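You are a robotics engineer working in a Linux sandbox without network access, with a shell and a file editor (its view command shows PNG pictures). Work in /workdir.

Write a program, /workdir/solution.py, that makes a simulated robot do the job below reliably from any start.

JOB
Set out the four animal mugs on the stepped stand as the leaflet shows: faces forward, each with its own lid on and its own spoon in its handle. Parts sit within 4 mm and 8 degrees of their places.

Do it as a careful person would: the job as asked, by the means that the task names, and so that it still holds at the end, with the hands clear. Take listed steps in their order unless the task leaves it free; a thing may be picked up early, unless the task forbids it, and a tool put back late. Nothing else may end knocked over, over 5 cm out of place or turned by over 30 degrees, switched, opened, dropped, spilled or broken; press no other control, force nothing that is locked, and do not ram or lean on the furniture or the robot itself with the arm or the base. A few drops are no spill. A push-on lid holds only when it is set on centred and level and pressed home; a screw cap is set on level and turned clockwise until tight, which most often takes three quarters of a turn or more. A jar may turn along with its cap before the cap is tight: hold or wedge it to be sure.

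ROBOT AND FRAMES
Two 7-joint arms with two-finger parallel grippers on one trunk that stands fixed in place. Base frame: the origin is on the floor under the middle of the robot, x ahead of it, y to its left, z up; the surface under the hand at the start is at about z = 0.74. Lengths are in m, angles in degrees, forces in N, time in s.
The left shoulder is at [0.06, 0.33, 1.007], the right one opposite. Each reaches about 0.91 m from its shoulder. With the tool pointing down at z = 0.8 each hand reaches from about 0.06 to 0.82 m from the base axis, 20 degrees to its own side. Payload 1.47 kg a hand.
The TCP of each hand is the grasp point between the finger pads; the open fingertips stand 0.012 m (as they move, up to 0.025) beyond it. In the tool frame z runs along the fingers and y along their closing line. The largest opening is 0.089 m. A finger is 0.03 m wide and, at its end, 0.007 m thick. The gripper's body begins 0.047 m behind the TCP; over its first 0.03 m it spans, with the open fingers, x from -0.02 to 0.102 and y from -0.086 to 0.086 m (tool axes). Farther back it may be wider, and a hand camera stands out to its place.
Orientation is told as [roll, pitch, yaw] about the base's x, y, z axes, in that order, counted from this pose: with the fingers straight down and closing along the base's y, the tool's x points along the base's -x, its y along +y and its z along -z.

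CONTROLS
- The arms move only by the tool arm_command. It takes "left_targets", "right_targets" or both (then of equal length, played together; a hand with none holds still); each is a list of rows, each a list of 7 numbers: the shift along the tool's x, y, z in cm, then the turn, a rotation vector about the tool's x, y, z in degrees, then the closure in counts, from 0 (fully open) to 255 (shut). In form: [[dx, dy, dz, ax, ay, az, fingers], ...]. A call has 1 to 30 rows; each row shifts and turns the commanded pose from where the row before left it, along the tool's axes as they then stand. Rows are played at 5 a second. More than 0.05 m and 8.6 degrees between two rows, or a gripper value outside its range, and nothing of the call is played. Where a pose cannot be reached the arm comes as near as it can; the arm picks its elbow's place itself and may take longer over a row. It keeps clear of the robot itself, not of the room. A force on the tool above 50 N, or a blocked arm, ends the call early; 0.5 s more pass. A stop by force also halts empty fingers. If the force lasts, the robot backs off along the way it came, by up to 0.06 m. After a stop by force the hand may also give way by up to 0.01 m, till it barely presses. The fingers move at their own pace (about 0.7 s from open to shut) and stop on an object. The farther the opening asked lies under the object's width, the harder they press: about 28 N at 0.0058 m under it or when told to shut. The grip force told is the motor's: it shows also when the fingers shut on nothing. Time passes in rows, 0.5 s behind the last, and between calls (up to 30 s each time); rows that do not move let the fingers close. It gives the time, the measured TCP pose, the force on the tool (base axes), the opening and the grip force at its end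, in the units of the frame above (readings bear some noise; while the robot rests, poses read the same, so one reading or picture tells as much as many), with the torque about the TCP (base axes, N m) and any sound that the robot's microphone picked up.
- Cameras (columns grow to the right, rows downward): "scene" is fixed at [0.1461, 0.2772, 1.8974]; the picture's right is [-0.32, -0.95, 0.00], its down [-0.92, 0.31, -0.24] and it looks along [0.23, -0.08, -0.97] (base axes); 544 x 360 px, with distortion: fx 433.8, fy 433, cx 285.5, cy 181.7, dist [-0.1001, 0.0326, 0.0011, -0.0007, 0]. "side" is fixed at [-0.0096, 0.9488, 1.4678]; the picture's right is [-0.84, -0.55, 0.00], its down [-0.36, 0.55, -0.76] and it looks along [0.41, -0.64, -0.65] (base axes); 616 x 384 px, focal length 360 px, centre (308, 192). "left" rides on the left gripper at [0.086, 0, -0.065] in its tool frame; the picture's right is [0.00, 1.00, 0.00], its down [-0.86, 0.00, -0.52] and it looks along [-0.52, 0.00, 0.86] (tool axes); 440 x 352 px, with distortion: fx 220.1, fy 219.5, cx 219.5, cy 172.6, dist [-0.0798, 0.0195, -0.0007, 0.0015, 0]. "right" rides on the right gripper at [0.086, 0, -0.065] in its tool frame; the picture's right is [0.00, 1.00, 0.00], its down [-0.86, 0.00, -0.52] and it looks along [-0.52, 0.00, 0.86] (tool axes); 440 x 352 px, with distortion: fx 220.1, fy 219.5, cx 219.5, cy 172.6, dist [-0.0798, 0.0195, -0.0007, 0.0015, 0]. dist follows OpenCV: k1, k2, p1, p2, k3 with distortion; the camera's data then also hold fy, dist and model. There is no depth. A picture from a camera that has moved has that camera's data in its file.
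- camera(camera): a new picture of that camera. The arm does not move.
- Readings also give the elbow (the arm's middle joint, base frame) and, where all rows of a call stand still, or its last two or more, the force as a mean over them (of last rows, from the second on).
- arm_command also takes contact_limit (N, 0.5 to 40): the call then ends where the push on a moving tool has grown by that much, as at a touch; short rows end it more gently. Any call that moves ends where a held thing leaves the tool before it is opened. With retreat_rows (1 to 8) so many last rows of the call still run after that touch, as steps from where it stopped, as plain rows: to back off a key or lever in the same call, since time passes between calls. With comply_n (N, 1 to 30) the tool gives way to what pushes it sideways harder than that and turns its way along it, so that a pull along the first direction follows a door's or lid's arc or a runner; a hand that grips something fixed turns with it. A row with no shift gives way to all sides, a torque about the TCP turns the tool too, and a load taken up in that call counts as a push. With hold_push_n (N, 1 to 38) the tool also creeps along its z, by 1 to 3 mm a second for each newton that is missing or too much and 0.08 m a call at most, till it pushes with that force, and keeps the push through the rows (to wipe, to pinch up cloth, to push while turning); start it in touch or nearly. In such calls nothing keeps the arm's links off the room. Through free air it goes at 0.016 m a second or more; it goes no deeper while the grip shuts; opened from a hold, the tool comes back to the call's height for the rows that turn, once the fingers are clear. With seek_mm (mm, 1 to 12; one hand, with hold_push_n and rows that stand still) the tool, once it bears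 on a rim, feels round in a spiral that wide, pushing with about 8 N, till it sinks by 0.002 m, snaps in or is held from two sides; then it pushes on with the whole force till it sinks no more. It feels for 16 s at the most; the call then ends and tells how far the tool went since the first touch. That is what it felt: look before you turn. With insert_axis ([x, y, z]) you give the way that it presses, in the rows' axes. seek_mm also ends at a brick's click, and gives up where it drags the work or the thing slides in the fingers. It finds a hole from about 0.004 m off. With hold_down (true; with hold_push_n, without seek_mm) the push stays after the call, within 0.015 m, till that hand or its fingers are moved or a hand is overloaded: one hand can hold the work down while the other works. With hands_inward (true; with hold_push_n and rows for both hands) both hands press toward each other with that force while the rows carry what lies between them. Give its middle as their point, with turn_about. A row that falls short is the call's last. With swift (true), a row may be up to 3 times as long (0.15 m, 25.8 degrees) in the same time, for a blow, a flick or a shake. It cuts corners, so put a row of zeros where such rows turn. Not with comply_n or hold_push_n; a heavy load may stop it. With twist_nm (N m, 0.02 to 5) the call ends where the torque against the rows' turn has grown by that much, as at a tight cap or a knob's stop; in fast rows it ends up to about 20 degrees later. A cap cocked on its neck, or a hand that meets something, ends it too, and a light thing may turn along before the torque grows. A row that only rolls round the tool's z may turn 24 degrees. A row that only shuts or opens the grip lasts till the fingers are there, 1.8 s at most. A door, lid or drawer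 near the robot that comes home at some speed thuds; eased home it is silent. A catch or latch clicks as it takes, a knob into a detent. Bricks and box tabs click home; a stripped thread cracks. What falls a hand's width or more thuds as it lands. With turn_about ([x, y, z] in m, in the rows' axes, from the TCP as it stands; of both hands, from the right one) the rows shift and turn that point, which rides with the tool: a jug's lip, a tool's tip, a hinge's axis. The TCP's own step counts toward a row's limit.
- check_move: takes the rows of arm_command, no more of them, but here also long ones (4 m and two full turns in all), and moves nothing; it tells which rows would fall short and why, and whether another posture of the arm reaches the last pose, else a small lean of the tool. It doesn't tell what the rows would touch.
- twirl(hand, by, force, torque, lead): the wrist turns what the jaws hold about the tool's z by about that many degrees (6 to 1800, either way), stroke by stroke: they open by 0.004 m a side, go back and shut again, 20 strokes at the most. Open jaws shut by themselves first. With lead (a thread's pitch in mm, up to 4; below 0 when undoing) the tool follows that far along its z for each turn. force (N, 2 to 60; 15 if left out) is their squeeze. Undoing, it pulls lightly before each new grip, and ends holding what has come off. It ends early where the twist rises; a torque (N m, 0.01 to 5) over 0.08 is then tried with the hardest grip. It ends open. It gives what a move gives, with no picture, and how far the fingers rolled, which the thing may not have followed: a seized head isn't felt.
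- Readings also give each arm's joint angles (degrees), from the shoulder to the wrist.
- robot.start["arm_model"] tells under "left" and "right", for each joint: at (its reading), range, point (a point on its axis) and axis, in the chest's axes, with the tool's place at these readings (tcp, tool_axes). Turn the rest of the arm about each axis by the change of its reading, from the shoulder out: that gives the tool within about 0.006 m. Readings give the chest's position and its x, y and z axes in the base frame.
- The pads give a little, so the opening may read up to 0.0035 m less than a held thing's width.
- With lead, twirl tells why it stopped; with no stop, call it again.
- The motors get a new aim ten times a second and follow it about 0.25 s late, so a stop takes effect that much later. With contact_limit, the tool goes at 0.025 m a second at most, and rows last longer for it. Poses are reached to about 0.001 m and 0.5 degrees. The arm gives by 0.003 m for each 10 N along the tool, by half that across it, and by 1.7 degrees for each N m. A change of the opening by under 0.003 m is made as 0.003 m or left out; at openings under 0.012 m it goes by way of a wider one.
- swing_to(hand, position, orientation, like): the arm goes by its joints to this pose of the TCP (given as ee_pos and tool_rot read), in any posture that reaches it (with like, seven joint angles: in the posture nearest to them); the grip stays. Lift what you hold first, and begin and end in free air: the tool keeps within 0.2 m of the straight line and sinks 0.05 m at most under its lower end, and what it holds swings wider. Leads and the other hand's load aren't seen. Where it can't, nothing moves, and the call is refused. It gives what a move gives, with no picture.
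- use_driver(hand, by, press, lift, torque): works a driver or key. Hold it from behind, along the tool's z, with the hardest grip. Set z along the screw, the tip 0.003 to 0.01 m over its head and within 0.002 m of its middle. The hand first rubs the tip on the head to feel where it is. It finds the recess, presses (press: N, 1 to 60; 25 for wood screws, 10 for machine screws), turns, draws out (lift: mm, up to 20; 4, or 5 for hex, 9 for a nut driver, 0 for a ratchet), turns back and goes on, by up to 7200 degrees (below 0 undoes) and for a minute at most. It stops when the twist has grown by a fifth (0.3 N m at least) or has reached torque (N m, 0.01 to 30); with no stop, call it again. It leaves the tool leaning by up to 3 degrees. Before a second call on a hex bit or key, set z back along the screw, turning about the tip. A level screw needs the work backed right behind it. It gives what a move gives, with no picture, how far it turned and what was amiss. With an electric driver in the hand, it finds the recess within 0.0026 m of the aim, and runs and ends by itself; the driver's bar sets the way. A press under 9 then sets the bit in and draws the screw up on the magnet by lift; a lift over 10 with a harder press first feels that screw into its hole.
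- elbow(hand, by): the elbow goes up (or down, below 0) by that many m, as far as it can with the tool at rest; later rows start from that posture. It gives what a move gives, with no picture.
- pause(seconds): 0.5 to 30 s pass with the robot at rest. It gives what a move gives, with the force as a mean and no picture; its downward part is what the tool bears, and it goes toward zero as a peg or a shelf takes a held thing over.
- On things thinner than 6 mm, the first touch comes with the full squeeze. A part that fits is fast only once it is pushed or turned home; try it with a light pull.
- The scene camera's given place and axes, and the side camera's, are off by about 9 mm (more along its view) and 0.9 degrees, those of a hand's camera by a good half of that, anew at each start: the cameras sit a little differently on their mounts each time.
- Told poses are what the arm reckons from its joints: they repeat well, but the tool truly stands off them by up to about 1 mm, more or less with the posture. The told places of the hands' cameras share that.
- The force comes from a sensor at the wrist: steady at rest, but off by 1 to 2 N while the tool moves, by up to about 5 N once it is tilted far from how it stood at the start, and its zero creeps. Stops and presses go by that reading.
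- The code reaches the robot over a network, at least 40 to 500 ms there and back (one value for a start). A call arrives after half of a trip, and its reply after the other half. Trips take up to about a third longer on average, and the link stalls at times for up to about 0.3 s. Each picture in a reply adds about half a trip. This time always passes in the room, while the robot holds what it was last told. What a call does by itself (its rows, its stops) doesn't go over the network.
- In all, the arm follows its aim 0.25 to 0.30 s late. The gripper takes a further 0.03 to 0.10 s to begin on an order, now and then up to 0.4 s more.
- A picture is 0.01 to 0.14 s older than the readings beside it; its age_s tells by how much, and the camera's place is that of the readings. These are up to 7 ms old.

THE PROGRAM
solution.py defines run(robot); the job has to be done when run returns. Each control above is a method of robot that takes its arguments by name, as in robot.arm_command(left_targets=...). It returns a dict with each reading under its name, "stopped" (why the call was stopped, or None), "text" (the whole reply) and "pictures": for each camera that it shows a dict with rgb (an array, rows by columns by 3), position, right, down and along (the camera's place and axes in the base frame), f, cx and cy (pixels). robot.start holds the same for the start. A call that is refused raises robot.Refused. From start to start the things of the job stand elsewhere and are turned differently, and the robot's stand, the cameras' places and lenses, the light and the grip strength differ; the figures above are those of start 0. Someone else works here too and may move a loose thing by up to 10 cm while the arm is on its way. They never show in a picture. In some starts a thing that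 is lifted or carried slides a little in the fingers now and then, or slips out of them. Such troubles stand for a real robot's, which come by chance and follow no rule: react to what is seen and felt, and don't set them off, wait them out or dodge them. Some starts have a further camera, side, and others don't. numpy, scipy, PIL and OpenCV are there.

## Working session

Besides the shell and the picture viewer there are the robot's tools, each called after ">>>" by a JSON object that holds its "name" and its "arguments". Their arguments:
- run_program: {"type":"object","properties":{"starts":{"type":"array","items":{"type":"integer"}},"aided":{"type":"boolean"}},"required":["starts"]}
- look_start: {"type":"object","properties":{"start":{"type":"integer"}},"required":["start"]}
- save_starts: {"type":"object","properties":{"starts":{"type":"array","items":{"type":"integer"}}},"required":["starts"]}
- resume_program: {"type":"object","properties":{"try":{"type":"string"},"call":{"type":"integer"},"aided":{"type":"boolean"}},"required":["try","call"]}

Start 0 reads:
t: 0.0
left_ee_pos: [0.4082, 0.2182, 1.0931]
left_tool_rot: [0.0, 0.0, 0.1]
left_wrist_force: [0.0, 0.0, 0.0]
left_ft_torque: [0.0, 0.0, 0.0]
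left_grip_width: 0.0889
left_grasp_force: 0.0
left_joint angles: [36.7, -22.5, -14.9, 117.5, -5.6, 84.3, -156.5]
left_elbow: [0.0161, 0.38, 1.2971]
right_ee_pos: [0.432, -0.1658, 1.0338]
right_tool_rot: [0.0, 0.0, 0.0]
right_wrist_force: [0.0, 0.0, 0.0]
right_ft_torque: [0.0, 0.0, 0.0]
right_grip_width: 0.0889
right_grasp_force: 0.1
right_joint angles: [82.7, -23.5, -49.8, 119.9, -18.2, 76.5, -140.3]
right_elbow: [0.089, -0.4201, 1.289]
chest position: [0.0, -0.0001, 1.007]
chest axes: [[1.0, 0.0004, 0.0], [-0.0004, 1.0, 0.0], [0.0, 0.0, 1.0]]
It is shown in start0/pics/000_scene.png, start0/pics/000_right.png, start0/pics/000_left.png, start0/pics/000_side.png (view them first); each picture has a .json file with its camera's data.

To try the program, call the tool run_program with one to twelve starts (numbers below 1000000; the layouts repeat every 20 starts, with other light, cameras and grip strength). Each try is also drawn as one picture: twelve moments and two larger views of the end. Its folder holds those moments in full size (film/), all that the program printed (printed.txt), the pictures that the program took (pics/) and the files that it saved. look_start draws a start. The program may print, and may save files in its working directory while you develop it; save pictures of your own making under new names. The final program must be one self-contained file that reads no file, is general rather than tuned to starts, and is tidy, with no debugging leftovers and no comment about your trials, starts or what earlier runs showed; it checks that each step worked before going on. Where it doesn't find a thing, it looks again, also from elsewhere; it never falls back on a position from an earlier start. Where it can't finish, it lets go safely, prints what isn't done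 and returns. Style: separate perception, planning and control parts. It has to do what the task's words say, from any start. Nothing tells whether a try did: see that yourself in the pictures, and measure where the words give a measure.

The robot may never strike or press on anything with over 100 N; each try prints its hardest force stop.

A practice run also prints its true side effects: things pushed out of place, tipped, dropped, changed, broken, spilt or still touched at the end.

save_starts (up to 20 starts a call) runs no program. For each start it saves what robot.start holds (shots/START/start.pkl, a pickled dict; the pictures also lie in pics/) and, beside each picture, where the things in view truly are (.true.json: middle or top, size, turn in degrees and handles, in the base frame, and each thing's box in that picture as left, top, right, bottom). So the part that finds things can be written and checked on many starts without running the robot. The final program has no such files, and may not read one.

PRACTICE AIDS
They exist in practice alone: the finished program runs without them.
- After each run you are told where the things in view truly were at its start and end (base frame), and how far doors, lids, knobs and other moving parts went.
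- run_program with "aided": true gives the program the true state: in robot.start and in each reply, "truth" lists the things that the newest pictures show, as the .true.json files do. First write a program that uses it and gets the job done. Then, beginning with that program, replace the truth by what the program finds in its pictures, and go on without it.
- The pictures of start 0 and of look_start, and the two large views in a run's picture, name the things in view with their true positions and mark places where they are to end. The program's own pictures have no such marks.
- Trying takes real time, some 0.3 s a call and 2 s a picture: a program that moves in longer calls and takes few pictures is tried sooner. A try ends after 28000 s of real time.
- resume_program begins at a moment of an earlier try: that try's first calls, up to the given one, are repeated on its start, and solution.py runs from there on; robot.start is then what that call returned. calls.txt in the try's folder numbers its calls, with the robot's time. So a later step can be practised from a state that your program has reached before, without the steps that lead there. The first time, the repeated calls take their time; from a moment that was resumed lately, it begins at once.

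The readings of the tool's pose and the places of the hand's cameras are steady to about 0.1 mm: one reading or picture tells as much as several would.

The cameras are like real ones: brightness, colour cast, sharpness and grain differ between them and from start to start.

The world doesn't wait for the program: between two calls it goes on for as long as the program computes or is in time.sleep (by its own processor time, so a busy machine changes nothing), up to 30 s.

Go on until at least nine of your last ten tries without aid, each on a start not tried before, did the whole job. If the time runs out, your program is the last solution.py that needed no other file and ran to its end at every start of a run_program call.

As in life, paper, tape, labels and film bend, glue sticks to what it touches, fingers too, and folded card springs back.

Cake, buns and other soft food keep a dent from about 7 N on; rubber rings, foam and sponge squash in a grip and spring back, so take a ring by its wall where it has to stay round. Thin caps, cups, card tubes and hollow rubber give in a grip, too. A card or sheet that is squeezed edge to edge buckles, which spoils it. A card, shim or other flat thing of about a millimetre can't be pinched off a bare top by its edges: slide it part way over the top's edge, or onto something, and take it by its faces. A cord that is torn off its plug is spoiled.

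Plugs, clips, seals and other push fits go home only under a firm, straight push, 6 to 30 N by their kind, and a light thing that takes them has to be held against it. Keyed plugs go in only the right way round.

```bash
cd /workdir; ls -laR . | head -50; cat start0/pics/*.json; nproc; free -g; python3 -V; pip list 2>/dev/null
```

```text
.:
total 16
drwxr-xr-x  4 agent agent 4096 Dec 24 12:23 .
drwxr-xr-x 22 root  root  4096 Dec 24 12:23 ..
drwxr-xr-x  2 agent agent 4096 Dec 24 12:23 pics
drwxr-xr-x  3 agent agent 4096 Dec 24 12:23 start0

./pics:
total 8
drwxr-xr-x 2 agent agent 4096 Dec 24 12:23 .
drwxr-xr-x 4 agent agent 4096 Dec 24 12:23 ..

./start0:
total 12
drwxr-xr-x 3 agent agent 4096 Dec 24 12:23 .
drwxr-xr-x 4 agent agent 4096 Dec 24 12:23 ..
drwxr-xr-x 2 agent agent 4096 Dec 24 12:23 pics

./start0/pics:
total 1100
drwxr-xr-x 2 agent agent   4096 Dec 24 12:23 .
drwxr-xr-x 3 agent agent   4096 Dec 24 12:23 ..
-rw-r--r-- 1 agent agent    275 Jan  1  1970 000_left.json
-rw-r--r-- 1 agent agent 246894 Jan  1  1970 000_left.png
-rw-r--r-- 1 agent agent    275 Jan  1  1970 000_right.json
-rw-r--r-- 1 agent agent 207869 Jan  1  1970 000_right.png
-rw-r--r-- 1 agent agent    276 Jan  1  1970 000_scene.json
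-rw-r--r-- 1 agent agent 314356 Jan  1  1970 000_scene.png
-rw-r--r-- 1 agent agent    200 Jan  1  1970 000_side.json
-rw-r--r-- 1 agent agent 326435 Jan  1  1970 000_side.png
{"position": [0.3218, 0.2182, 1.1576], "right": [-0.0025, 1.0, -0.0008], "down": [0.8566, 0.0026, 0.5159], "along": [0.5159, 0.0005, -0.8566], "f": 220.1, "cx": 219.5, "cy": 172.6, "fy": 219.5, "dist": [-0.0798, 0.0195, -0.0007, 0.0015, 0], "model": "radial", "age_s": 0.051}{"position": [0.3459, -0.1654, 1.0986], "right": [-0.0018, 1.0, -0.0008], "down": [0.8567, 0.002, 0.5159], "along": [0.5159, 0.0002, -0.8567], "f": 220.1, "cx": 219.5, "cy": 172.6, "fy": 219.5, "dist": [-0.0798, 0.0195, -0.0007, 0.0015, 0], "model": "radial", "age_s": 0.048}{"position": [0.1461, 0.2772, 1.8974], "right": [-0.3236, -0.9462, 0.0], "down": [-0.9175, 0.3138, -0.2442], "along": [0.231, -0.079, -0.9697], "f": 433.8, "cx": 285.5, "cy": 181.7, "fy": 433.0, "dist": [-0.1001, 0.0326, 0.0011, -0.0007, 0], "model": "radial", "age_s": 0.081}{"position": [-0.0096, 0.9488, 1.4678], "right": [-0.8382, -0.5454, 0.0], "down": [-0.3554, 0.5461, -0.7586], "along": [0.4138, -0.6359, -0.6515], "f": 360.4, "cx": 308.0, "cy": 192.0, "age_s": 0.105}2
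               total        used        free      shared  buff/cache   available
Mem:               3           0           3           0           0           3
Swap:              0           0           0
Python 3.13.15
```

View /workdir/start0/pics/000_scene.png

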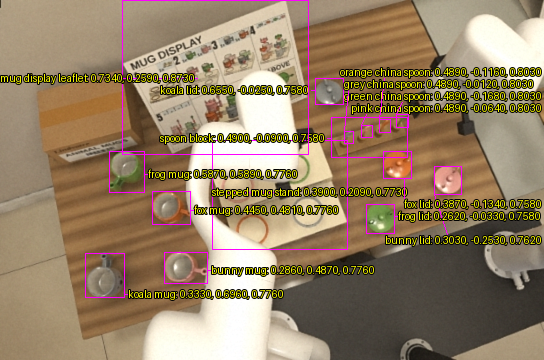

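View /workdir/start0/pics/000_right.png

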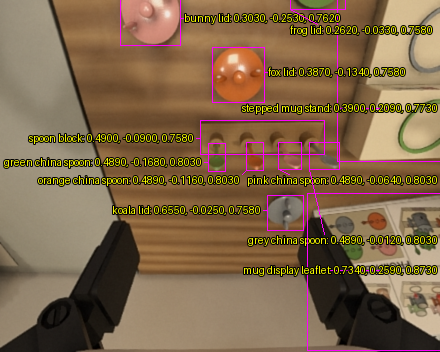

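View /workdir/start0/pics/000_left.png

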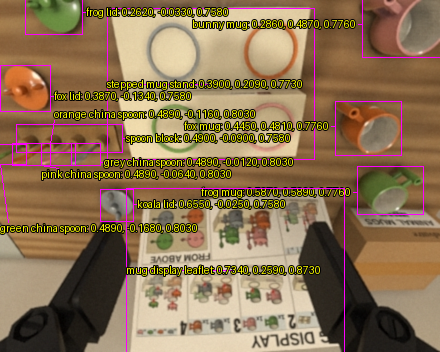

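View /workdir/start0/pics/000_side.png

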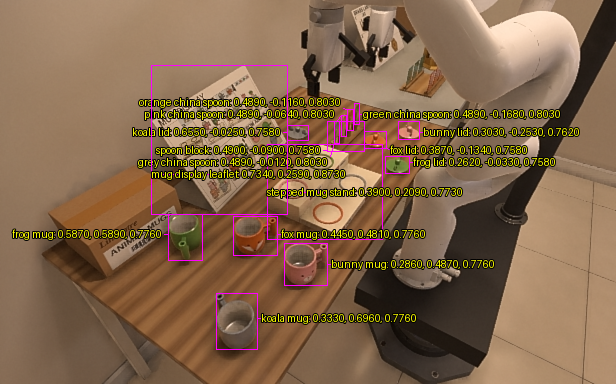

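>>> {"name": "save_starts", "arguments": {"starts": [0,1,2,3,4,5,6,7,8,9,10,11,12,13,14,15,16,17,18,19]}}

```text
shots/0: start.pkl, pics/000_scene.true.json, pics/000_right.true.json, pics/000_left.true.json, pics/000_side.true.json
shots/1: start.pkl, pics/000_scene.true.json, pics/000_right.true.json, pics/000_left.true.json, pics/000_side.true.json
shots/2: start.pkl, pics/000_scene.true.json, pics/000_right.true.json, pics/000_left.true.json, pics/000_side.true.json
shots/3: start.pkl, pics/000_scene.true.json, pics/000_right.true.json, pics/000_left.true.json, pics/000_side.true.json
shots/4: start.pkl, pics/000_scene.true.json, pics/000_right.true.json, pics/000_left.true.json, pics/000_side.true.json
shots/5: start.pkl, pics/000_scene.true.json, pics/000_right.true.json, pics/000_left.true.json, pics/000_side.true.json
shots/6: start.pkl, pics/000_scene.true.json, pics/000_right.true.json, pics/000_left.true.json, pics/000_side.true.json
shots/7: start.pkl, pics/000_scene.true.json, pics/000_right.true.json, pics/000_left.true.json, pics/000_side.true.json
shots/8: start.pkl, pics/000_scene.true.json, pics/000_right.true.json, pics/000_left.true.json, pics/000_side.true.json
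shots/9: start.pkl, pics/000_scene.true.json, pics/000_right.true.json, pics/000_left.true.json, pics/000_side.true.json
shots/10: start.pkl, pics/000_scene.true.json, pics/000_right.true.json, pics/000_left.true.json, pics/000_side.true.json
shots/11: start.pkl, pics/000_scene.true.json, pics/000_right.true.json, pics/000_left.true.json, pics/000_side.true.json
shots/12: start.pkl, pics/000_scene.true.json, pics/000_right.true.json, pics/000_left.true.json, pics/000_side.true.json
shots/13: start.pkl, pics/000_scene.true.json, pics/000_right.true.json, pics/000_left.true.json, pics/000_side.true.json
shots/14: start.pkl, pics/000_scene.true.json, pics/000_right.true.json, pics/000_left.true.json, pics/000_side.true.json
shots/15: start.pkl, pics/000_scene.true.json, pics/000_right.true.json, pics/000_left.true.json, pics/000_side.true.json
shots/16: start.pkl, pics/000_scene.true.json, pics/000_right.true.json, pics/000_left.true.json, pics/000_side.true.json
shots/17: start.pkl, pics/000_scene.true.json, pics/000_right.true.json, pics/000_left.true.json, pics/000_side.true.json
shots/18: start.pkl, pics/000_scene.true.json, pics/000_right.true.json, pics/000_left.true.json, pics/000_side.true.json
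shots/19: start.pkl, pics/000_scene.true.json, pics/000_right.true.json, pics/000_left.true.json, pics/000_side.true.json
```

```bash
cd /workdir; ls -R shots | head -40; python3 -c "
import numpy, scipy, cv2, PIL; print(numpy.__version__, scipy.__version__, cv2.__version__, PIL.__version__)"; python3 -c "import matplotlib"; python3 -c "import sklearn"; python3 -c "import torch"; which gcc g++ cc
```

```text
shots:
0
1
10
11
12
13
14
15
16
17
18
19
2
3
4
5
6
7
8
9

shots/0:
pics
start.pkl

shots/0/pics:
000_left.json
000_left.png
000_left.true.json
000_right.json
000_right.png
000_right.true.json
000_scene.json
000_scene.png
000_scene.true.json
000_side.json
000_side.png
000_side.true.json

2.3.5 1.16.1 4.12.0 12.3.0Traceback (most recent call last):
  File "<string>", line 1, in <module>
    import matplotlib
ModuleNotFoundError: No module named 'matplotlib'
Traceback (most recent call last):
  File "<string>", line 1, in <module>
    import sklearn
ModuleNotFoundError: No module named 'sklearn'
Traceback (most recent call last):
  File "<string>", line 1, in <module>
    import torch
ModuleNotFoundError: No module named 'torch'
which: no gcc in (/usr/local/sbin:/usr/local/bin:/usr/sbin:/usr/bin:/sbin:/bin)
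which: no g++ in (/usr/local/sbin:/usr/local/bin:/usr/sbin:/usr/bin:/sbin:/bin)
which: no cc in (/usr/local/sbin:/usr/local/bin:/usr/sbin:/usr/bin:/sbin:/bin)
```

```bash
cd /workdir; cat shots/0/pics/000_scene.true.json; echo; python3 -c "
import pickle
d=pickle.load(open('shots/0/start.pkl','rb'))
for k,v in d.items():
    if k=='pictures':
        for c,p in v.items(): print(c,{a:(b if a!='rgb' else b.shape) for a,b in p.items()})
    else: print(k,':',v)
"
```

```text
{"time_s": 0.0, "things": [{"name": "stepped mug stand", "centre": [0.39, 0.209, 0.773], "size": [0.3, 0.23, 0.066], "yaw": -89.0, "tilt": 0, "foot_top_z": [0.74, 0.806], "box": [212, 140, 347, 249]}, {"name": "bunny mug", "centre": [0.286, 0.487, 0.776], "size": [0.11, 0.073, 0.072], "yaw": -118.0, "tilt": 0, "foot_top_z": [0.74, 0.812], "handles": [[0.264, 0.446, 0.782]], "box": [164, 252, 207, 283]}, {"name": "bunny lid", "centre": [0.303, -0.253, 0.762], "size": [0.078, 0.078, 0.044], "yaw": 124.0, "tilt": 0, "foot_top_z": [0.74, 0.784], "box": [434, 166, 461, 194]}, {"name": "pink china spoon", "centre": [0.489, -0.064, 0.803], "size": [0.023, 0.008, 0.11], "yaw": -90.0, "tilt": 2, "foot_top_z": [0.748, 0.859], "box": [361, 125, 372, 137]}, {"name": "frog mug", "centre": [0.587, 0.589, 0.776], "size": [0.11, 0.073, 0.072], "yaw": 134.0, "tilt": 0, "foot_top_z": [0.74, 0.812], "handles": [[0.554, 0.623, 0.782]], "box": [109, 151, 144, 192]}, {"name": "frog lid", "centre": [0.262, -0.033, 0.758], "size": [0.078, 0.078, 0.037], "yaw": -83.0, "tilt": 0, "foot_top_z": [0.74, 0.777], "box": [366, 204, 394, 233]}, {"name": "green china spoon", "centre": [0.489, -0.168, 0.803], "size": [0.023, 0.008, 0.11], "yaw": -90.0, "tilt": 2, "foot_top_z": [0.748, 0.859], "box": [396, 114, 408, 127]}, {"name": "fox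 mug", "centre": [0.445, 0.481, 0.776], "size": [0.11, 0.073, 0.072], "yaw": -123.0, "tilt": 0, "foot_top_z": [0.74, 0.812], "handles": [[0.419, 0.442, 0.782]], "box": [152, 191, 190, 224]}, {"name": "fox lid", "centre": [0.387, -0.134, 0.758], "size": [0.078, 0.078, 0.037], "yaw": -82.0, "tilt": 0, "foot_top_z": [0.74, 0.777], "box": [383, 151, 411, 178]}, {"name": "orange china spoon", "centre": [0.489, -0.116, 0.803], "size": [0.023, 0.008, 0.11], "yaw": -90.0, "tilt": 2, "foot_top_z": [0.748, 0.859], "box": [379, 119, 390, 132]}, {"name": "koala mug", "centre": [0.333, 0.696, 0.776], "size": [0.11, 0.073, 0.072], "yaw": -18.0, "tilt": 0, "foot_top_z": [0.74, 0.812], "handles": [[0.378, 0.682, 0.782]], "box": [85, 253, 124, 297]}, {"name": "koala lid", "centre": [0.655, -0.025, 0.758], "size": [0.08, 0.078, 0.037], "yaw": -176.0, "tilt": 0, "foot_top_z": [0.74, 0.777], "box": [315, 78, 343, 104]}, {"name": "grey china spoon", "centre": [0.489, -0.012, 0.803], "size": [0.023, 0.008, 0.11], "yaw": -90.0, "tilt": 2, "foot_top_z": [0.748, 0.859], "box": [344, 131, 353, 143]}, {"name": "spoon block", "centre": [0.49, -0.09, 0.758], "size": [0.21, 0.056, 0.036], "yaw": -90.0, "tilt": 0, "foot_top_z": [0.74, 0.776], "box": [331, 117, 407, 157]}, {"name": "mug display leaflet", "centre": [0.734, 0.259, 0.873], "size": [0.42, 0.193, 0.265], "yaw": -84.0, "tilt": 0, "foot_top_z": [0.74, 1.005], "box": [122, 0, 308, 154]}]}
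stopped : None
text : t: 0.0
left_ee_pos: [0.4082, 0.2182, 1.0931]
left_tool_rot: [0.0, 0.0, 0.1]
left_wrist_force: [0.0, 0.0, 0.0]
left_ft_torque: [0.0, 0.0, 0.0]
left_grip_width: 0.0889
left_grasp_force: 0.0
left_joint angles: [36.7, -22.5, -14.9, 117.5, -5.6, 84.3, -156.5]
left_elbow: [0.0161, 0.38, 1.2971]
right_ee_pos: [0.432, -0.1658, 1.0338]
right_tool_rot: [0.0, 0.0, 0.0]
right_wrist_force: [0.0, 0.0, 0.0]
right_ft_torque: [0.0, 0.0, 0.0]
right_grip_width: 0.0889
right_grasp_force: 0.1
right_joint angles: [82.7, -23.5, -49.8, 119.9, -18.2, 76.5, -140.3]
right_elbow: [0.089, -0.4201, 1.289]
chest position: [0.0, -0.0001, 1.007]
chest axes: [[1.0, 0.0004, 0.0], [-0.0004, 1.0, 0.0], [0.0, 0.0, 1.0]]
t : 0.0
left_ee_pos : [0.4082, 0.2182, 1.0931]
left_tool_rot : [0.0, 0.0, 0.1]
left_wrist_force : [0.0, 0.0, 0.0]
left_ft_torque : [0.0, 0.0, 0.0]
left_grip_width : 0.0889
left_grasp_force : 0.0
left_joint angles : [36.7, -22.5, -14.9, 117.5, -5.6, 84.3, -156.5]
left_elbow : [0.0161, 0.38, 1.2971]
right_ee_pos : [0.432, -0.1658, 1.0338]
right_tool_rot : [0.0, 0.0, 0.0]
right_wrist_force : [0.0, 0.0, 0.0]
right_ft_torque : [0.0, 0.0, 0.0]
right_grip_width : 0.0889
right_grasp_force : 0.1
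right_joint angles : [82.7, -23.5, -49.8, 119.9, -18.2, 76.5, -140.3]
right_elbow : [0.089, -0.4201, 1.289]
chest position : [0.0, -0.0001, 1.007]
chest axes : [[1.0, 0.0004, 0.0], [-0.0004, 1.0, 0.0], [0.0, 0.0, 1.0]]
scene {'position': array([0.1461, 0.2772, 1.8974]), 'right': array([-0.3236, -0.9462,  0.    ]), 'down': array([-0.9175,  0.3138, -0.2442]), 'along': array([ 0.231 , -0.079 , -0.9697]), 'f': 433.8, 'cx': 285.5, 'cy': 181.7, 'fy': 433.0, 'dist': array([-0.1001,  0.0326,  0.0011, -0.0007,  0.    ]), 'model': 'radial', 'age_s': 0.081, 'rgb': (360, 544, 3)}
right {'position': array([ 0.3459, -0.1654,  1.0986]), 'right': array([-1.8e-03,  1.0e+00, -8.0e-04]), 'down': array([0.8567, 0.002 , 0.5159]), 'along': array([ 5.159e-01,  2.000e-04, -8.567e-01]), 'f': 220.1, 'cx': 219.5, 'cy': 172.6, 'fy': 219.5, 'dist': array([-0.0798,  0.0195, -0.0007,  0.0015,  0.    ]), 'model': 'radial', 'age_s': 0.048, 'rgb': (352, 440, 3)}
left {'position': array([0.3218, 0.2182, 1.1576]), 'right': array([-2.5e-03,  1.0e+00, -8.0e-04]), 'down': array([0.8566, 0.0026, 0.5159]), 'along': array([ 5.159e-01,  5.000e-04, -8.566e-01]), 'f': 220.1, 'cx': 219.5, 'cy': 172.6, 'fy': 219.5, 'dist': array([-0.0798,  0.0195, -0.0007,  0.0015,  0.    ]), 'model': 'radial', 'age_s': 0.051, 'rgb': (352, 440, 3)}
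side {'position': array([-0.0096,  0.9488,  1.4678]), 'right': array([-0.8382, -0.5454,  0.    ]), 'down': array([-0.3554,  0.5461, -0.7586]), 'along': array([ 0.4138, -0.6359, -0.6515]), 'f': 360.4, 'cx': 308.0, 'cy': 192.0, 'age_s': 0.105, 'rgb': (384, 616, 3)}
arm_model : {'left': {'at': [36.68, -22.46, -14.91, 117.51, -5.65, 84.32, -156.53], 'range': [[-175.0, 175.0], [-116.0, 118.0], [-175.0, 175.0], [-3.0, 181.0], [-175.0, 175.0], [-95.0, 178.0], [-175.0, 175.0]], 'point': [[0.06, 0.33, 0.0], [0.06, 0.33, 0.0], [-0.0298, 0.3969, 0.2708], [0.0159, 0.3797, 0.2902], [0.3387, 0.2482, 0.3328], [0.3387, 0.2482, 0.3328], [0.4084, 0.218, 0.2358]], 'axis': [[0.0, 0.0, -1.0], [0.5973, 0.802, 0.0], [0.3065, -0.2282, -0.9241], [0.3865, 0.917, -0.0983], [-0.9131, 0.3955, 0.0994], [0.3974, 0.9176, -0.0004], [0.0005, 0.0002, 1.0]], 'slides': [False, False, False, False, False, False, False], 'tcp': [0.4083, 0.218, 0.086], 'tool_axes': [[-1.0, -0.001, 0.0005], [-0.001, 1.0, -0.0002], [-0.0005, -0.0002, -1.0]]}, 'right': {'at': [82.69, -23.47, -49.78, 119.89, -18.22, 76.48, -140.26], 'range': [[-175.0, 175.0], [-116.0, 118.0], [-175.0, 175.0], [-3.0, 181.0], [-175.0, 175.0], [-95.0, 178.0], [-175.0, 175.0]], 'point': [[0.06, -0.33, 0.0], [0.06, -0.33, 0.0], [0.0452, -0.4457, 0.2688], [0.0889, -0.42, 0.2823], [0.3736, -0.2146, 0.2736], [0.3736, -0.2146, 0.2736], [0.4319, -0.166, 0.1766]], 'axis': [[0.0, 0.0, 1.0], [-0.9919, 0.1273, 0.0], [-0.0507, -0.395, 0.9173], [-0.5513, 0.7769, 0.3041], [0.7473, 0.6219, -0.2342], [-0.6397, 0.7686, 0.0001], [-0.0004, -0.0001, -1.0]], 'slides': [False, False, False, False, False, False, False], 'tcp': [0.4319, -0.166, 0.0268], 'tool_axes': [[-1.0, -0.0004, 0.0004], [-0.0004, 1.0, -0.0001], [-0.0004, -0.0001, -1.0]]}}
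```

```bash
cd /workdir; mkdir -p v; python3 -c "
import cv2,numpy as np
for n in ['scene','side','left','right']:
    im=cv2.imread(f'shots/0/pics/000_{n}.png'); cv2.imwrite(f'v/{n}.png',cv2.resize(im,None,fx=2.5,fy=2.5,interpolation=cv2.INTER_CUBIC))
"
```

```text
(no output)
```

View /workdir/v/scene.png

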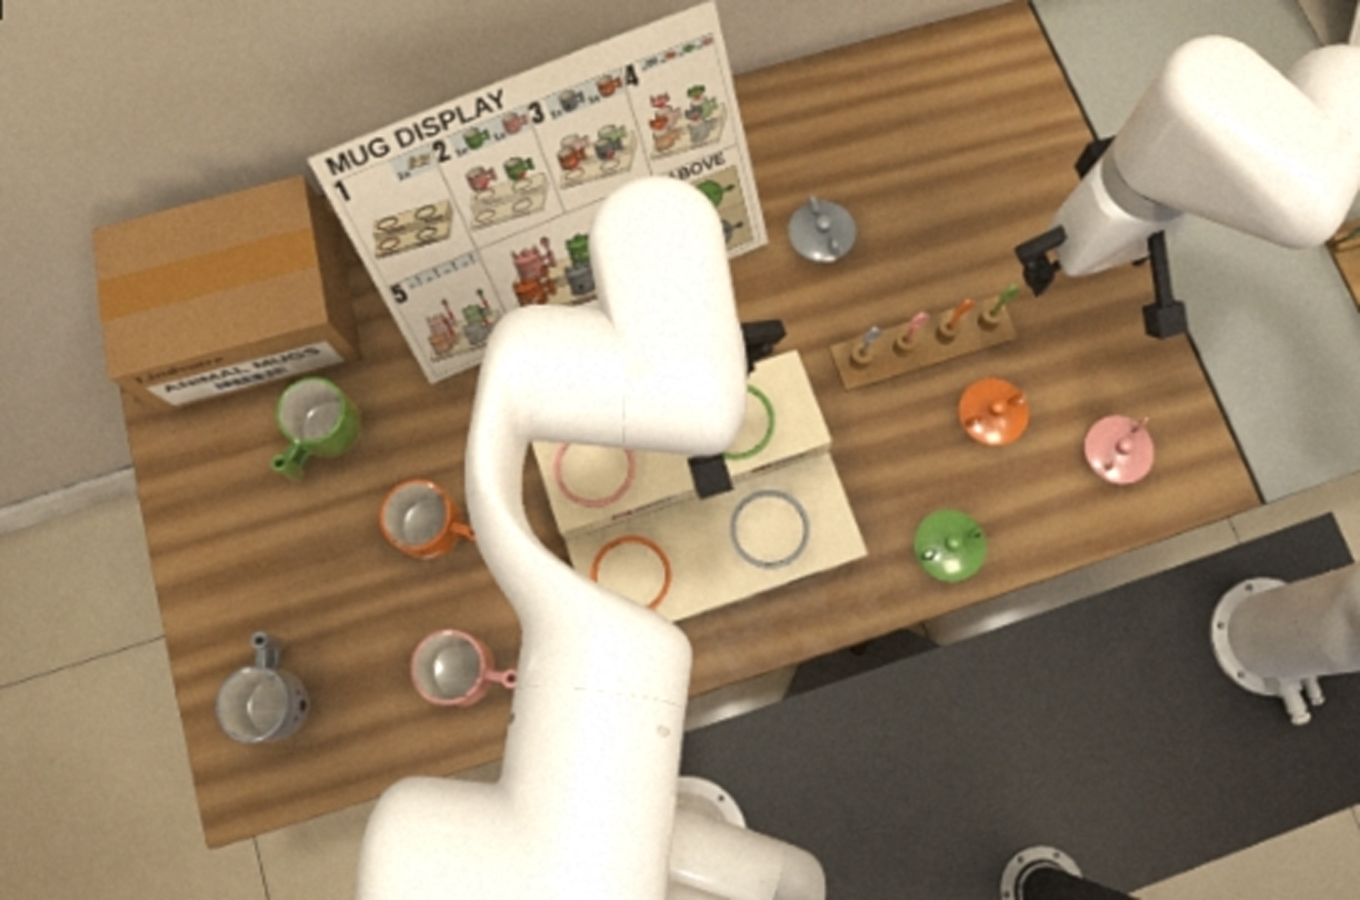

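View /workdir/v/side.png

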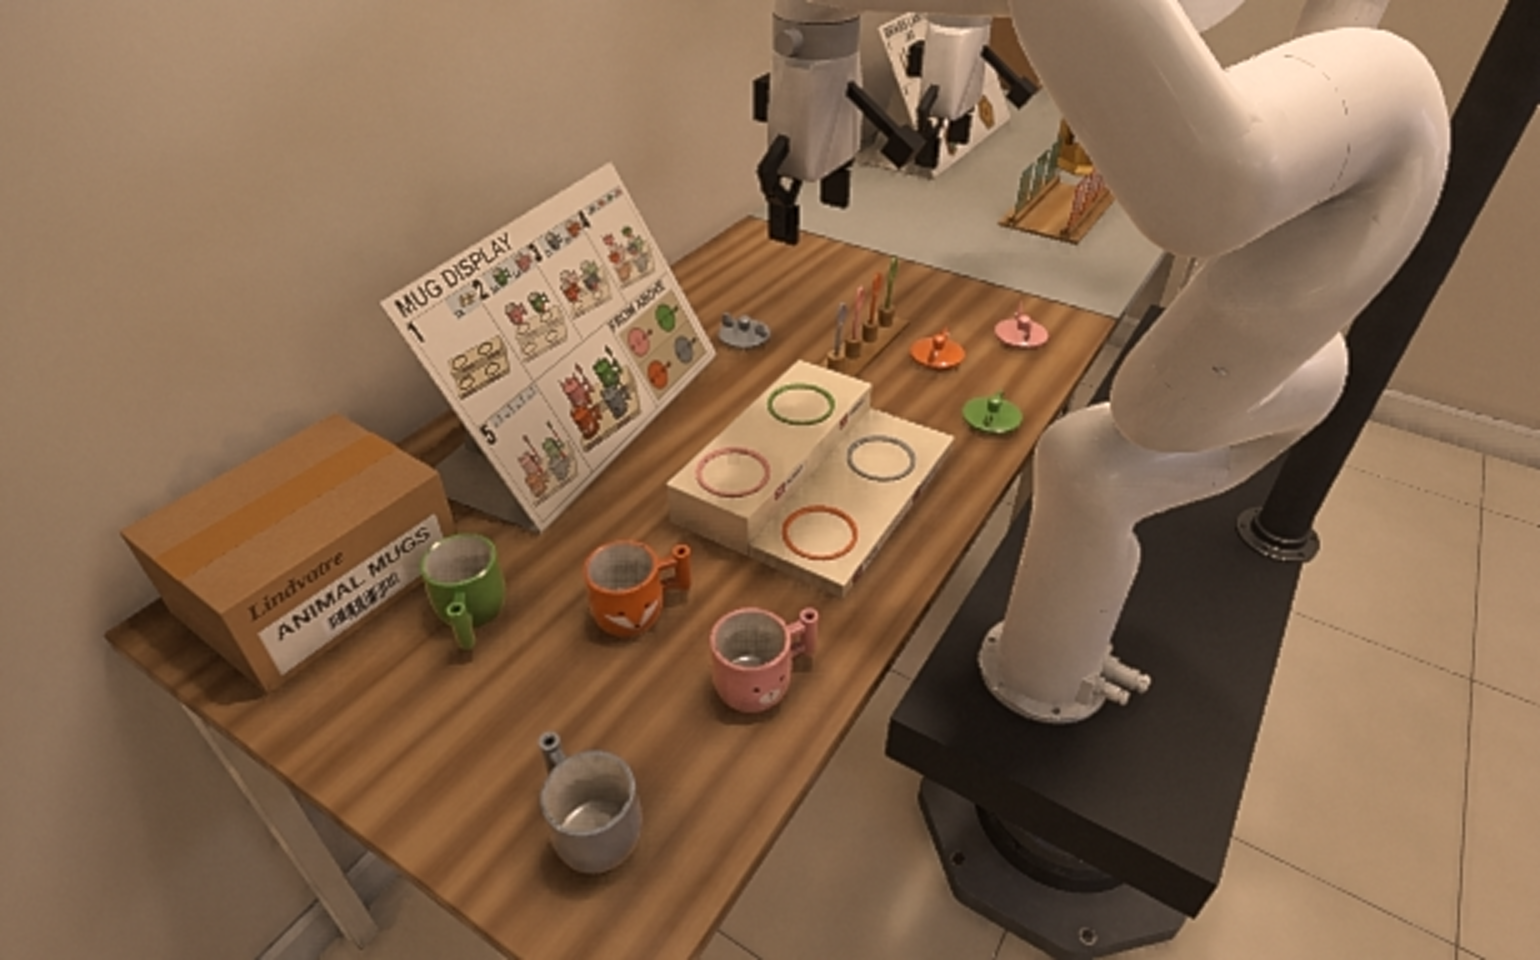

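View /workdir/v/left.png

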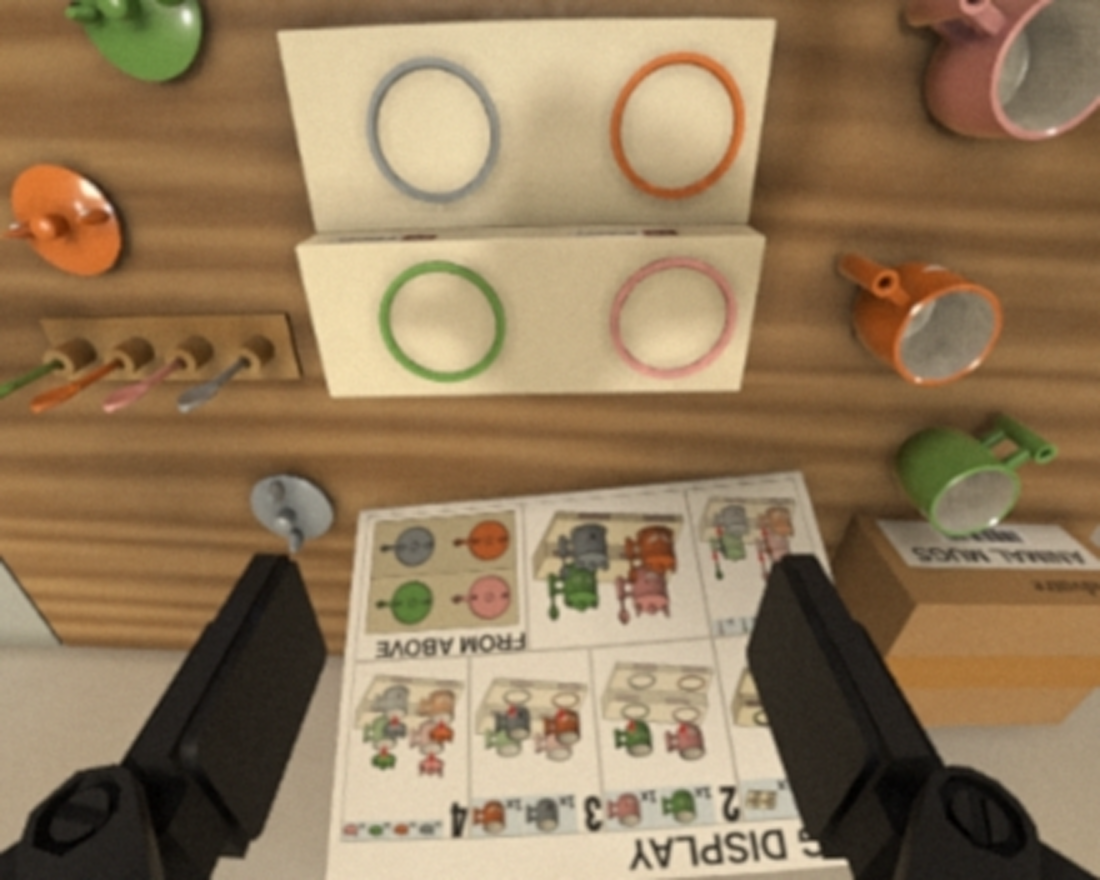

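View /workdir/v/right.png

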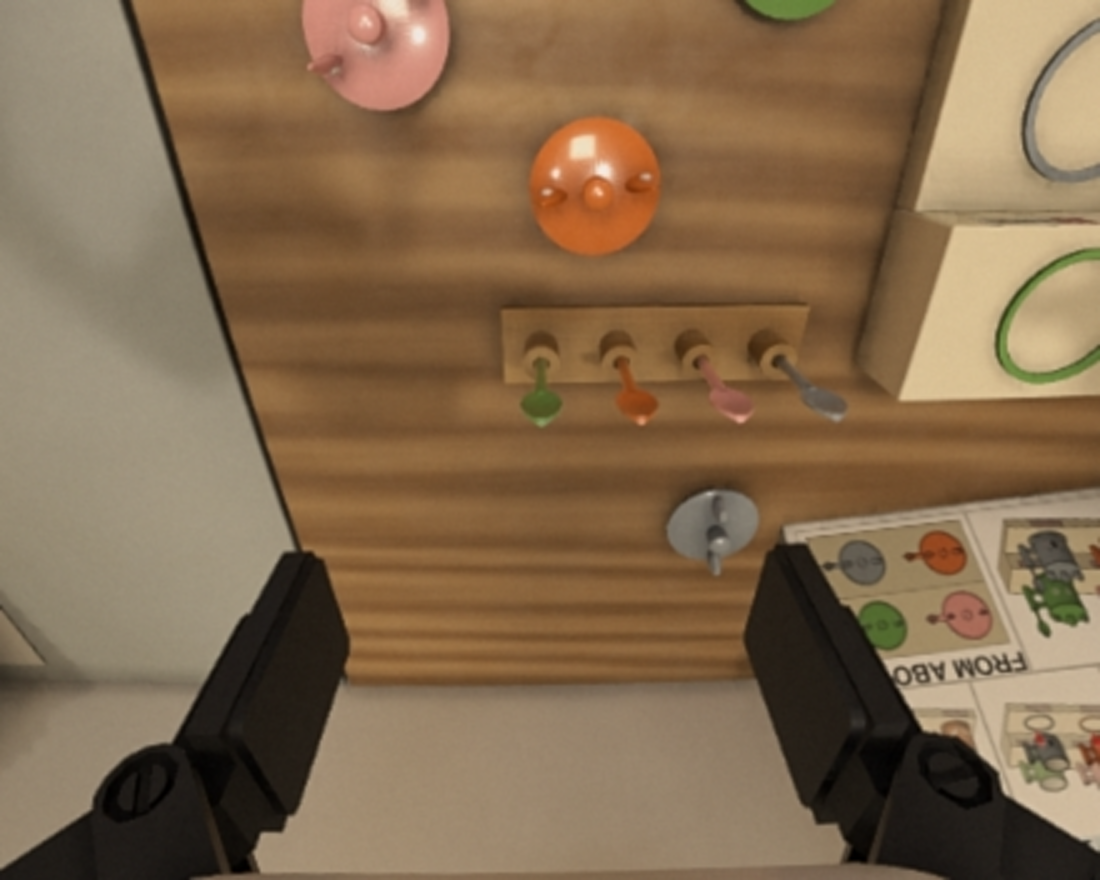

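```bash
cd /workdir; cat > truth.py <<'E'
import json,glob
def things(s):
    T={}
    for f in glob.glob(f'shots/{s}/pics/*.true.json'):
        for t in json.load(open(f))['things']: T[t['name']]=t
    return T
E
python3 -c "
from truth import *
import pickle
for s in range(20):
    T=things(s); d=pickle.load(open(f'shots/{s}/start.pkl','rb'))
    print('==',s,list(d['pictures']),d['left_ee_pos'],d['left_tool_rot'],d['right_ee_pos'],d['right_tool_rot'],d['chest position'])
    for n in sorted(T): t=T[n]; print('  ',n,t['centre'],t['size'],t['yaw'],t['tilt'],t['foot_top_z'])
" | head -120
python3 -c "
import cv2,numpy as np
for k in range(2):
  ims=[]
  for s in range(k*10,k*10+10):
    im=cv2.imread(f'shots/{s}/pics/000_scene.png'); im=cv2.resize(im,(544,360)); cv2.putText(im,str(s),(5,25),0,0.9,(0,0,255),2); ims.append(im)
  ims+= [ims[0]*0]*2
  cv2.imwrite(f'v/all{k}.png',np.vstack([np.hstack(ims[i*3:i*3+3]) for i in range(4)]))
"
```

```text
== 0 ['scene', 'right', 'left', 'side'] [0.4082, 0.2182, 1.0931] [0.0, 0.0, 0.1] [0.432, -0.1658, 1.0338] [0.0, 0.0, 0.0] [0.0, -0.0001, 1.007]
   bunny lid [0.303, -0.253, 0.762] [0.078, 0.078, 0.044] 124.0 0 [0.74, 0.784]
   bunny mug [0.286, 0.487, 0.776] [0.11, 0.073, 0.072] -118.0 0 [0.74, 0.812]
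   fox lid [0.387, -0.134, 0.758] [0.078, 0.078, 0.037] -82.0 0 [0.74, 0.777]
   fox mug [0.445, 0.481, 0.776] [0.11, 0.073, 0.072] -123.0 0 [0.74, 0.812]
   frog lid [0.262, -0.033, 0.758] [0.078, 0.078, 0.037] -83.0 0 [0.74, 0.777]
   frog mug [0.587, 0.589, 0.776] [0.11, 0.073, 0.072] 134.0 0 [0.74, 0.812]
   green china spoon [0.489, -0.168, 0.803] [0.023, 0.008, 0.11] -90.0 2 [0.748, 0.859]
   grey china spoon [0.489, -0.012, 0.803] [0.023, 0.008, 0.11] -90.0 2 [0.748, 0.859]
   koala lid [0.655, -0.025, 0.758] [0.08, 0.078, 0.037] -176.0 0 [0.74, 0.777]
   koala mug [0.333, 0.696, 0.776] [0.11, 0.073, 0.072] -18.0 0 [0.74, 0.812]
   mug display leaflet [0.734, 0.259, 0.873] [0.42, 0.193, 0.265] -84.0 0 [0.74, 1.005]
   orange china spoon [0.489, -0.116, 0.803] [0.023, 0.008, 0.11] -90.0 2 [0.748, 0.859]
   pink china spoon [0.489, -0.064, 0.803] [0.023, 0.008, 0.11] -90.0 2 [0.748, 0.859]
   spoon block [0.49, -0.09, 0.758] [0.21, 0.056, 0.036] -90.0 0 [0.74, 0.776]
   stepped mug stand [0.39, 0.209, 0.773] [0.3, 0.23, 0.066] -89.0 0 [0.74, 0.806]
== 1 ['scene', 'right', 'left', 'side'] [0.4099, 0.2144, 1.064] [-0.1, 0.0, 0.1] [0.3706, -0.1259, 1.0742] [0.0, 0.0, 0.1] [-0.0001, 0.0001, 1.007]
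   bunny lid [0.393, -0.208, 0.762] [0.078, 0.078, 0.044] 0.0 0 [0.74, 0.784]
   bunny mug [0.291, 0.486, 0.776] [0.11, 0.073, 0.072] -119.0 0 [0.74, 0.812]
   fox lid [0.579, -0.038, 0.758] [0.078, 0.078, 0.037] -3.0 0 [0.74, 0.777]
   fox mug [0.547, 0.44, 0.776] [0.11, 0.073, 0.072] 109.0 0 [0.74, 0.812]
   frog lid [0.267, -0.025, 0.758] [0.078, 0.078, 0.037] -90.0 0 [0.74, 0.777]
   frog mug [0.511, 0.625, 0.776] [0.11, 0.073, 0.072] -161.0 0 [0.74, 0.812]
   green china spoon [0.483, -0.144, 0.803] [0.023, 0.008, 0.11] -93.0 2 [0.748, 0.859]
   grey china spoon [0.491, 0.012, 0.803] [0.023, 0.008, 0.11] -93.0 2 [0.748, 0.859]
   koala lid [0.386, -0.018, 0.758] [0.08, 0.078, 0.037] -90.0 0 [0.74, 0.777]
   koala mug [0.315, 0.669, 0.776] [0.11, 0.073, 0.072] -174.0 0 [0.74, 0.812]
   mug display leaflet [0.737, 0.11, 0.873] [0.42, 0.193, 0.265] -90.0 0 [0.74, 1.005]
   orange china spoon [0.485, -0.092, 0.803] [0.023, 0.008, 0.11] -93.0 2 [0.748, 0.859]
   pink china spoon [0.488, -0.04, 0.803] [0.023, 0.008, 0.11] -93.0 2 [0.748, 0.859]
   spoon block [0.488, -0.066, 0.758] [0.21, 0.056, 0.036] -93.0 0 [0.74, 0.776]
   stepped mug stand [0.403, 0.19, 0.773] [0.3, 0.23, 0.066] 4.0 0 [0.74, 0.806]
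== 2 ['scene', 'right', 'left', 'side'] [0.4354, 0.1573, 1.0287] [0.0, 0.0, 0.1] [0.4339, -0.1616, 1.069] [0.0, 0.0, 0.0] [-0.0, -0.0001, 1.0069]
   bunny lid [0.403, -0.236, 0.762] [0.078, 0.078, 0.044] -95.0 0 [0.74, 0.784]
   bunny mug [0.307, 0.455, 0.776] [0.11, 0.073, 0.072] -7.0 0 [0.74, 0.812]
   fox lid [0.39, -0.125, 0.758] [0.078, 0.078, 0.037] -117.0 0 [0.74, 0.777]
   fox mug [0.452, 0.469, 0.776] [0.11, 0.073, 0.072] -110.0 0 [0.74, 0.812]
   frog lid [0.28, -0.033, 0.758] [0.078, 0.078, 0.037] -92.0 0 [0.74, 0.777]
   frog mug [0.455, 0.688, 0.776] [0.11, 0.073, 0.072] -66.0 0 [0.74, 0.812]
   green china spoon [0.56, -0.195, 0.803] [0.023, 0.008, 0.11] -82.0 2 [0.748, 0.859]
   grey china spoon [0.539, -0.041, 0.803] [0.023, 0.008, 0.11] -82.0 2 [0.748, 0.859]
   koala lid [0.581, 0.08, 0.758] [0.08, 0.078, 0.037] -161.0 0 [0.74, 0.777]
   koala mug [0.301, 0.628, 0.776] [0.11, 0.073, 0.072] 108.0 0 [0.74, 0.812]
   mug display leaflet [0.765, 0.182, 0.873] [0.42, 0.193, 0.265] -90.0 0 [0.74, 1.005]
   orange china spoon [0.553, -0.144, 0.803] [0.023, 0.008, 0.11] -82.0 2 [0.748, 0.859]
   pink china spoon [0.546, -0.092, 0.803] [0.023, 0.008, 0.11] -82.0 2 [0.748, 0.859]
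   spoon block [0.551, -0.118, 0.758] [0.21, 0.056, 0.036] -82.0 0 [0.74, 0.776]
   stepped mug stand [0.377, 0.2, 0.773] [0.3, 0.23, 0.066] -92.0 0 [0.74, 0.806]
== 3 ['scene', 'right', 'left', 'side'] [0.3734, 0.1192, 1.0689] [0.0, 0.0, 0.1] [0.4078, -0.2191, 1.0771] [0.0, -0.1, 0.0] [0.0001, 0.0, 1.0072]
   bunny lid [0.573, 0.027, 0.762] [0.078, 0.078, 0.044] -43.0 0 [0.74, 0.784]
   bunny mug [0.273, 0.386, 0.776] [0.11, 0.073, 0.072] -94.0 0 [0.74, 0.812]
   fox lid [0.563, -0.089, 0.758] [0.078, 0.078, 0.037] -5.0 0 [0.74, 0.777]
   fox mug [0.583, 0.392, 0.776] [0.11, 0.073, 0.072] 39.0 0 [0.74, 0.812]
   frog lid [0.323, -0.111, 0.758] [0.078, 0.078, 0.037] -35.0 0 [0.74, 0.777]
   frog mug [0.444, 0.543, 0.776] [0.11, 0.073, 0.072] -53.0 0 [0.74, 0.812]
   green china spoon [0.432, -0.2, 0.803] [0.023, 0.008, 0.11] -101.0 2 [0.748, 0.859]
   grey china spoon [0.461, -0.047, 0.803] [0.023, 0.008, 0.11] -101.0 2 [0.748, 0.859]
   koala lid [0.298, -0.252, 0.758] [0.08, 0.078, 0.037] -117.0 0 [0.74, 0.777]
   koala mug [0.295, 0.539, 0.776] [0.11, 0.073, 0.072] 64.0 0 [0.74, 0.812]
   mug display leaflet [0.754, 0.071, 0.873] [0.42, 0.193, 0.265] -92.0 0 [0.74, 1.005]
   orange china spoon [0.442, -0.149, 0.803] [0.023, 0.008, 0.11] -101.0 2 [0.748, 0.859]
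   pink china spoon [0.452, -0.098, 0.803] [0.023, 0.008, 0.11] -101.0 2 [0.748, 0.859]
   spoon block [0.448, -0.123, 0.758] [0.21, 0.056, 0.036] -101.0 0 [0.74, 0.776]
   stepped mug stand [0.385, 0.16, 0.773] [0.3, 0.23, 0.066] -90.0 0 [0.74, 0.806]
== 4 ['scene', 'right', 'left', 'side'] [0.4297, 0.1718, 1.0549] [-0.1, 0.0, 0.0] [0.4364, -0.1541, 1.0162] [0.0, 0.0, 0.0] [0.0002, 0.0001, 1.0072]
   bunny lid [0.399, -0.205, 0.762] [0.078, 0.078, 0.044] 112.0 0 [0.74, 0.784]
   bunny mug [0.309, 0.503, 0.776] [0.11, 0.073, 0.072] -129.0 0 [0.74, 0.812]
   fox lid [0.266, -0.13, 0.758] [0.078, 0.078, 0.037] -172.0 0 [0.74, 0.777]
   fox mug [0.497, 0.498, 0.776] [0.11, 0.073, 0.072] 7.0 0 [0.74, 0.812]
   frog lid [0.252, 0.006, 0.758] [0.078, 0.078, 0.037] -94.0 0 [0.74, 0.777]
   frog mug [0.508, 0.65, 0.776] [0.11, 0.073, 0.072] -57.0 0 [0.74, 0.812]
   green china spoon [0.546, -0.14, 0.803] [0.023, 0.008, 0.11] -73.0 2 [0.748, 0.859]
   grey china spoon [0.501, 0.009, 0.803] [0.023, 0.008, 0.11] -73.0 2 [0.748, 0.859]
   koala lid [0.373, 0.004, 0.758] [0.08, 0.078, 0.037] -76.0 0 [0.74, 0.777]
   koala mug [0.293, 0.694, 0.776] [0.11, 0.073, 0.072] -75.0 0 [0.74, 0.812]
   mug display leaflet [0.732, 0.279, 0.873] [0.42, 0.193, 0.265] -84.0 0 [0.74, 1.005]
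   orange china spoon [0.531, -0.091, 0.803] [0.023, 0.008, 0.11] -73.0 2 [0.748, 0.859]
   pink china spoon [0.516, -0.041, 0.803] [0.023, 0.008, 0.11] -73.0 2 [0.748, 0.859]
   spoon block [0.525, -0.065, 0.758] [0.21, 0.056, 0.036] -73.0 0 [0.74, 0.776]
   stepped mug stand [0.448, 0.255, 0.773] [0.3, 0.23, 0.066] -92.0 0 [0.74, 0.806]
== 5 ['scene', 'right', 'left', 'side'] [0.4034, 0.2808, 1.0707] [0.0, 0.1, 0.1] [0.451, -0.1018, 1.0314] [0.0, 0.2, -0.1] [0.0001, 0.0001, 1.007]
   bunny lid [0.562, -0.203, 0.762] [0.078, 0.078, 0.044] -110.0 0 [0.74, 0.784]
   bunny mug [0.454, 0.548, 0.776] [0.11, 0.073, 0.072] -26.0 0 [0.74, 0.812]
   fox lid [0.394, -0.068, 0.758] [0.078, 0.078, 0.037] -20.0 0 [0.74, 0.777]
   fox mug [0.623, 0.543, 0.776] [0.11, 0.073, 0.072] -55.0 0 [0.74, 0.812]
   frog lid [0.447, 0.069, 0.758] [0.078, 0.078, 0.037] -158.0 0 [0.74, 0.777]
   frog mug [0.523, 0.761, 0.776] [0.11, 0.073, 0.072] 151.0 0 [0.74, 0.812]
   green china spoon [0.544, -0.037, 0.803] [0.023, 0.008, 0.11] -90.0 2 [0.748, 0.859]
   grey china spoon [0.543, 0.119, 0.803] [0.023, 0.008, 0.11] -90.0 2 [0.748, 0.859]
   koala lid [0.697, 0.049, 0.758] [0.08, 0.078, 0.037] 91.0 0 [0.74, 0.777]
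   koala mug [0.376, 0.715, 0.776] [0.11, 0.073, 0.072] -116.0 0 [0.74, 0.812]
   orange china spoon [0.544, 0.015, 0.803] [0.023, 0.008, 0.11] -90.0 2 [0.748, 0.859]
   pink china spoon [0.543, 0.067, 0.803] [0.023, 0.008, 0.11] -90.0 2 [0.748, 0.859]
   spoon block [0.545, 0.041, 0.758] [0.21, 0.056, 0.036] -90.0 0 [0.74, 0.776]
   stepped mug stand [0.526, 0.309, 0.773] [0.3, 0.23, 0.066] -174.0 0 [0.74, 0.806]
== 6 ['scene', 'right', 'left', 'side'] [0.5659, 0.3423, 1.0175] [0.0, 0.0, 0.1] [0.4377, -0.1508, 1.0207] [0.1, 0.0, -0.1] [0.0001, 0.0002, 1.0073]
   bunny lid [0.497, -0.113, 0.762] [0.078, 0.078, 0.044] -130.0 0 [0.74, 0.784]
   bunny mug [0.381, 0.515, 0.776] [0.11, 0.073, 0.072] -110.0 0 [0.74, 0.812]
   fox lid [0.376, -0.085, 0.758] [0.078, 0.078, 0.037] -69.0 0 [0.74, 0.777]
   fox mug [0.529, 0.547, 0.776] [0.11, 0.073, 0.072] -85.0 0 [0.74, 0.812]
   frog lid [0.371, 0.031, 0.758] [0.078, 0.078, 0.037] -89.0 0 [0.74, 0.777]
   frog mug [0.656, 0.609, 0.776] [0.11, 0.073, 0.072] -148.0 0 [0.74, 0.812]
   green china spoon [0.633, -0.13, 0.803] [0.023, 0.008, 0.11] -99.0 2 [0.748, 0.859]
   grey china spoon [0.658, 0.024, 0.803] [0.023, 0.008, 0.11] -99.0 2 [0.748, 0.859]
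   koala lid [0.541, 0.024, 0.758] [0.08, 0.078, 0.037] -98.0 0 [0.74, 0.777]
   koala mug [0.444, 0.713, 0.776] [0.11, 0.073, 0.072] -36.0 0 [0.74, 0.812]
   mug display leaflet [0.849, 0.226, 0.873] [0.42, 0.193, 0.265] -91.0 0 [0.74, 1.005]
   orange china spoon [0.641, -0.079, 0.803] [0.023, 0.008, 0.11] -99.0 2 [0.748, 0.859]
   pink china spoon [0.649, -0.028, 0.803] [0.023, 0.008, 0.11] -99.0 2 [0.748, 0.859]
   spoon block [0.647, -0.054, 0.758] [0.21, 0.056, 0.036] -99.0 0 [0.74, 0.776]
   stepped mug stand [0.562, 0.244, 0.773] [0.3, 0.23, 0.066] -11.0 0 [0.74, 0.806]
== 7 ['scene', 'right', 'left', 'side'] [0.4046, 0.2252, 1.0826] [0.0, 0.0, 0.0] [0.5001, -0.1096, 1.034] [0.1, 0.0, -0.2] [0.0001, -0.0, 1.0069]
   bunny lid [0.437, -0.074, 0.762] [0.078, 0.078, 0.044] -92.0 0 [0.74, 0.784]
   bunny mug [0.379, 0.482, 0.776] [0.11, 0.073, 0.072] -179.0 0 [0.74, 0.812]
   fox lid [0.331, -0.107, 0.758] [0.078, 0.078, 0.037] 164.0 0 [0.74, 0.777]
   fox mug [0.552, 0.486, 0.776] [0.11, 0.073, 0.072] -23.0 0 [0.74, 0.812]
   frog lid [0.328, 0.014, 0.758] [0.078, 0.078, 0.037] -4.0 0 [0.74, 0.777]
   frog mug [0.556, 0.621, 0.776] [0.11, 0.073, 0.072] 83.0 0 [0.74, 0.812]
   green china spoon [0.574, -0.119, 0.803] [0.023, 0.008, 0.11] -77.0 2 [0.748, 0.859]
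   grey china spoon [0.538, 0.032, 0.803] [0.023, 0.008, 0.11] -77.0 2 [0.748, 0.859]Traceback (most recent call last):
  File "<string>", line 6, in <module>
    print('==',s,list(d['pictures']),d['left_ee_pos'],d['left_tool_rot'],d['right_ee_pos'],d['right_tool_rot'],d['chest position'])
    ~~~~~^^^^^^^^^^^^^^^^^^^^^^^^^^^^^^^^^^^^^^^^^^^^^^^^^^^^^^^^^^^^^^^^^^^^^^^^^^^^^^^^^^^^^^^^^^^^^^^^^^^^^^^^^^^^^^^^^^^^^^^^^^
BrokenPipeError: [Errno 32] Broken pipe
```

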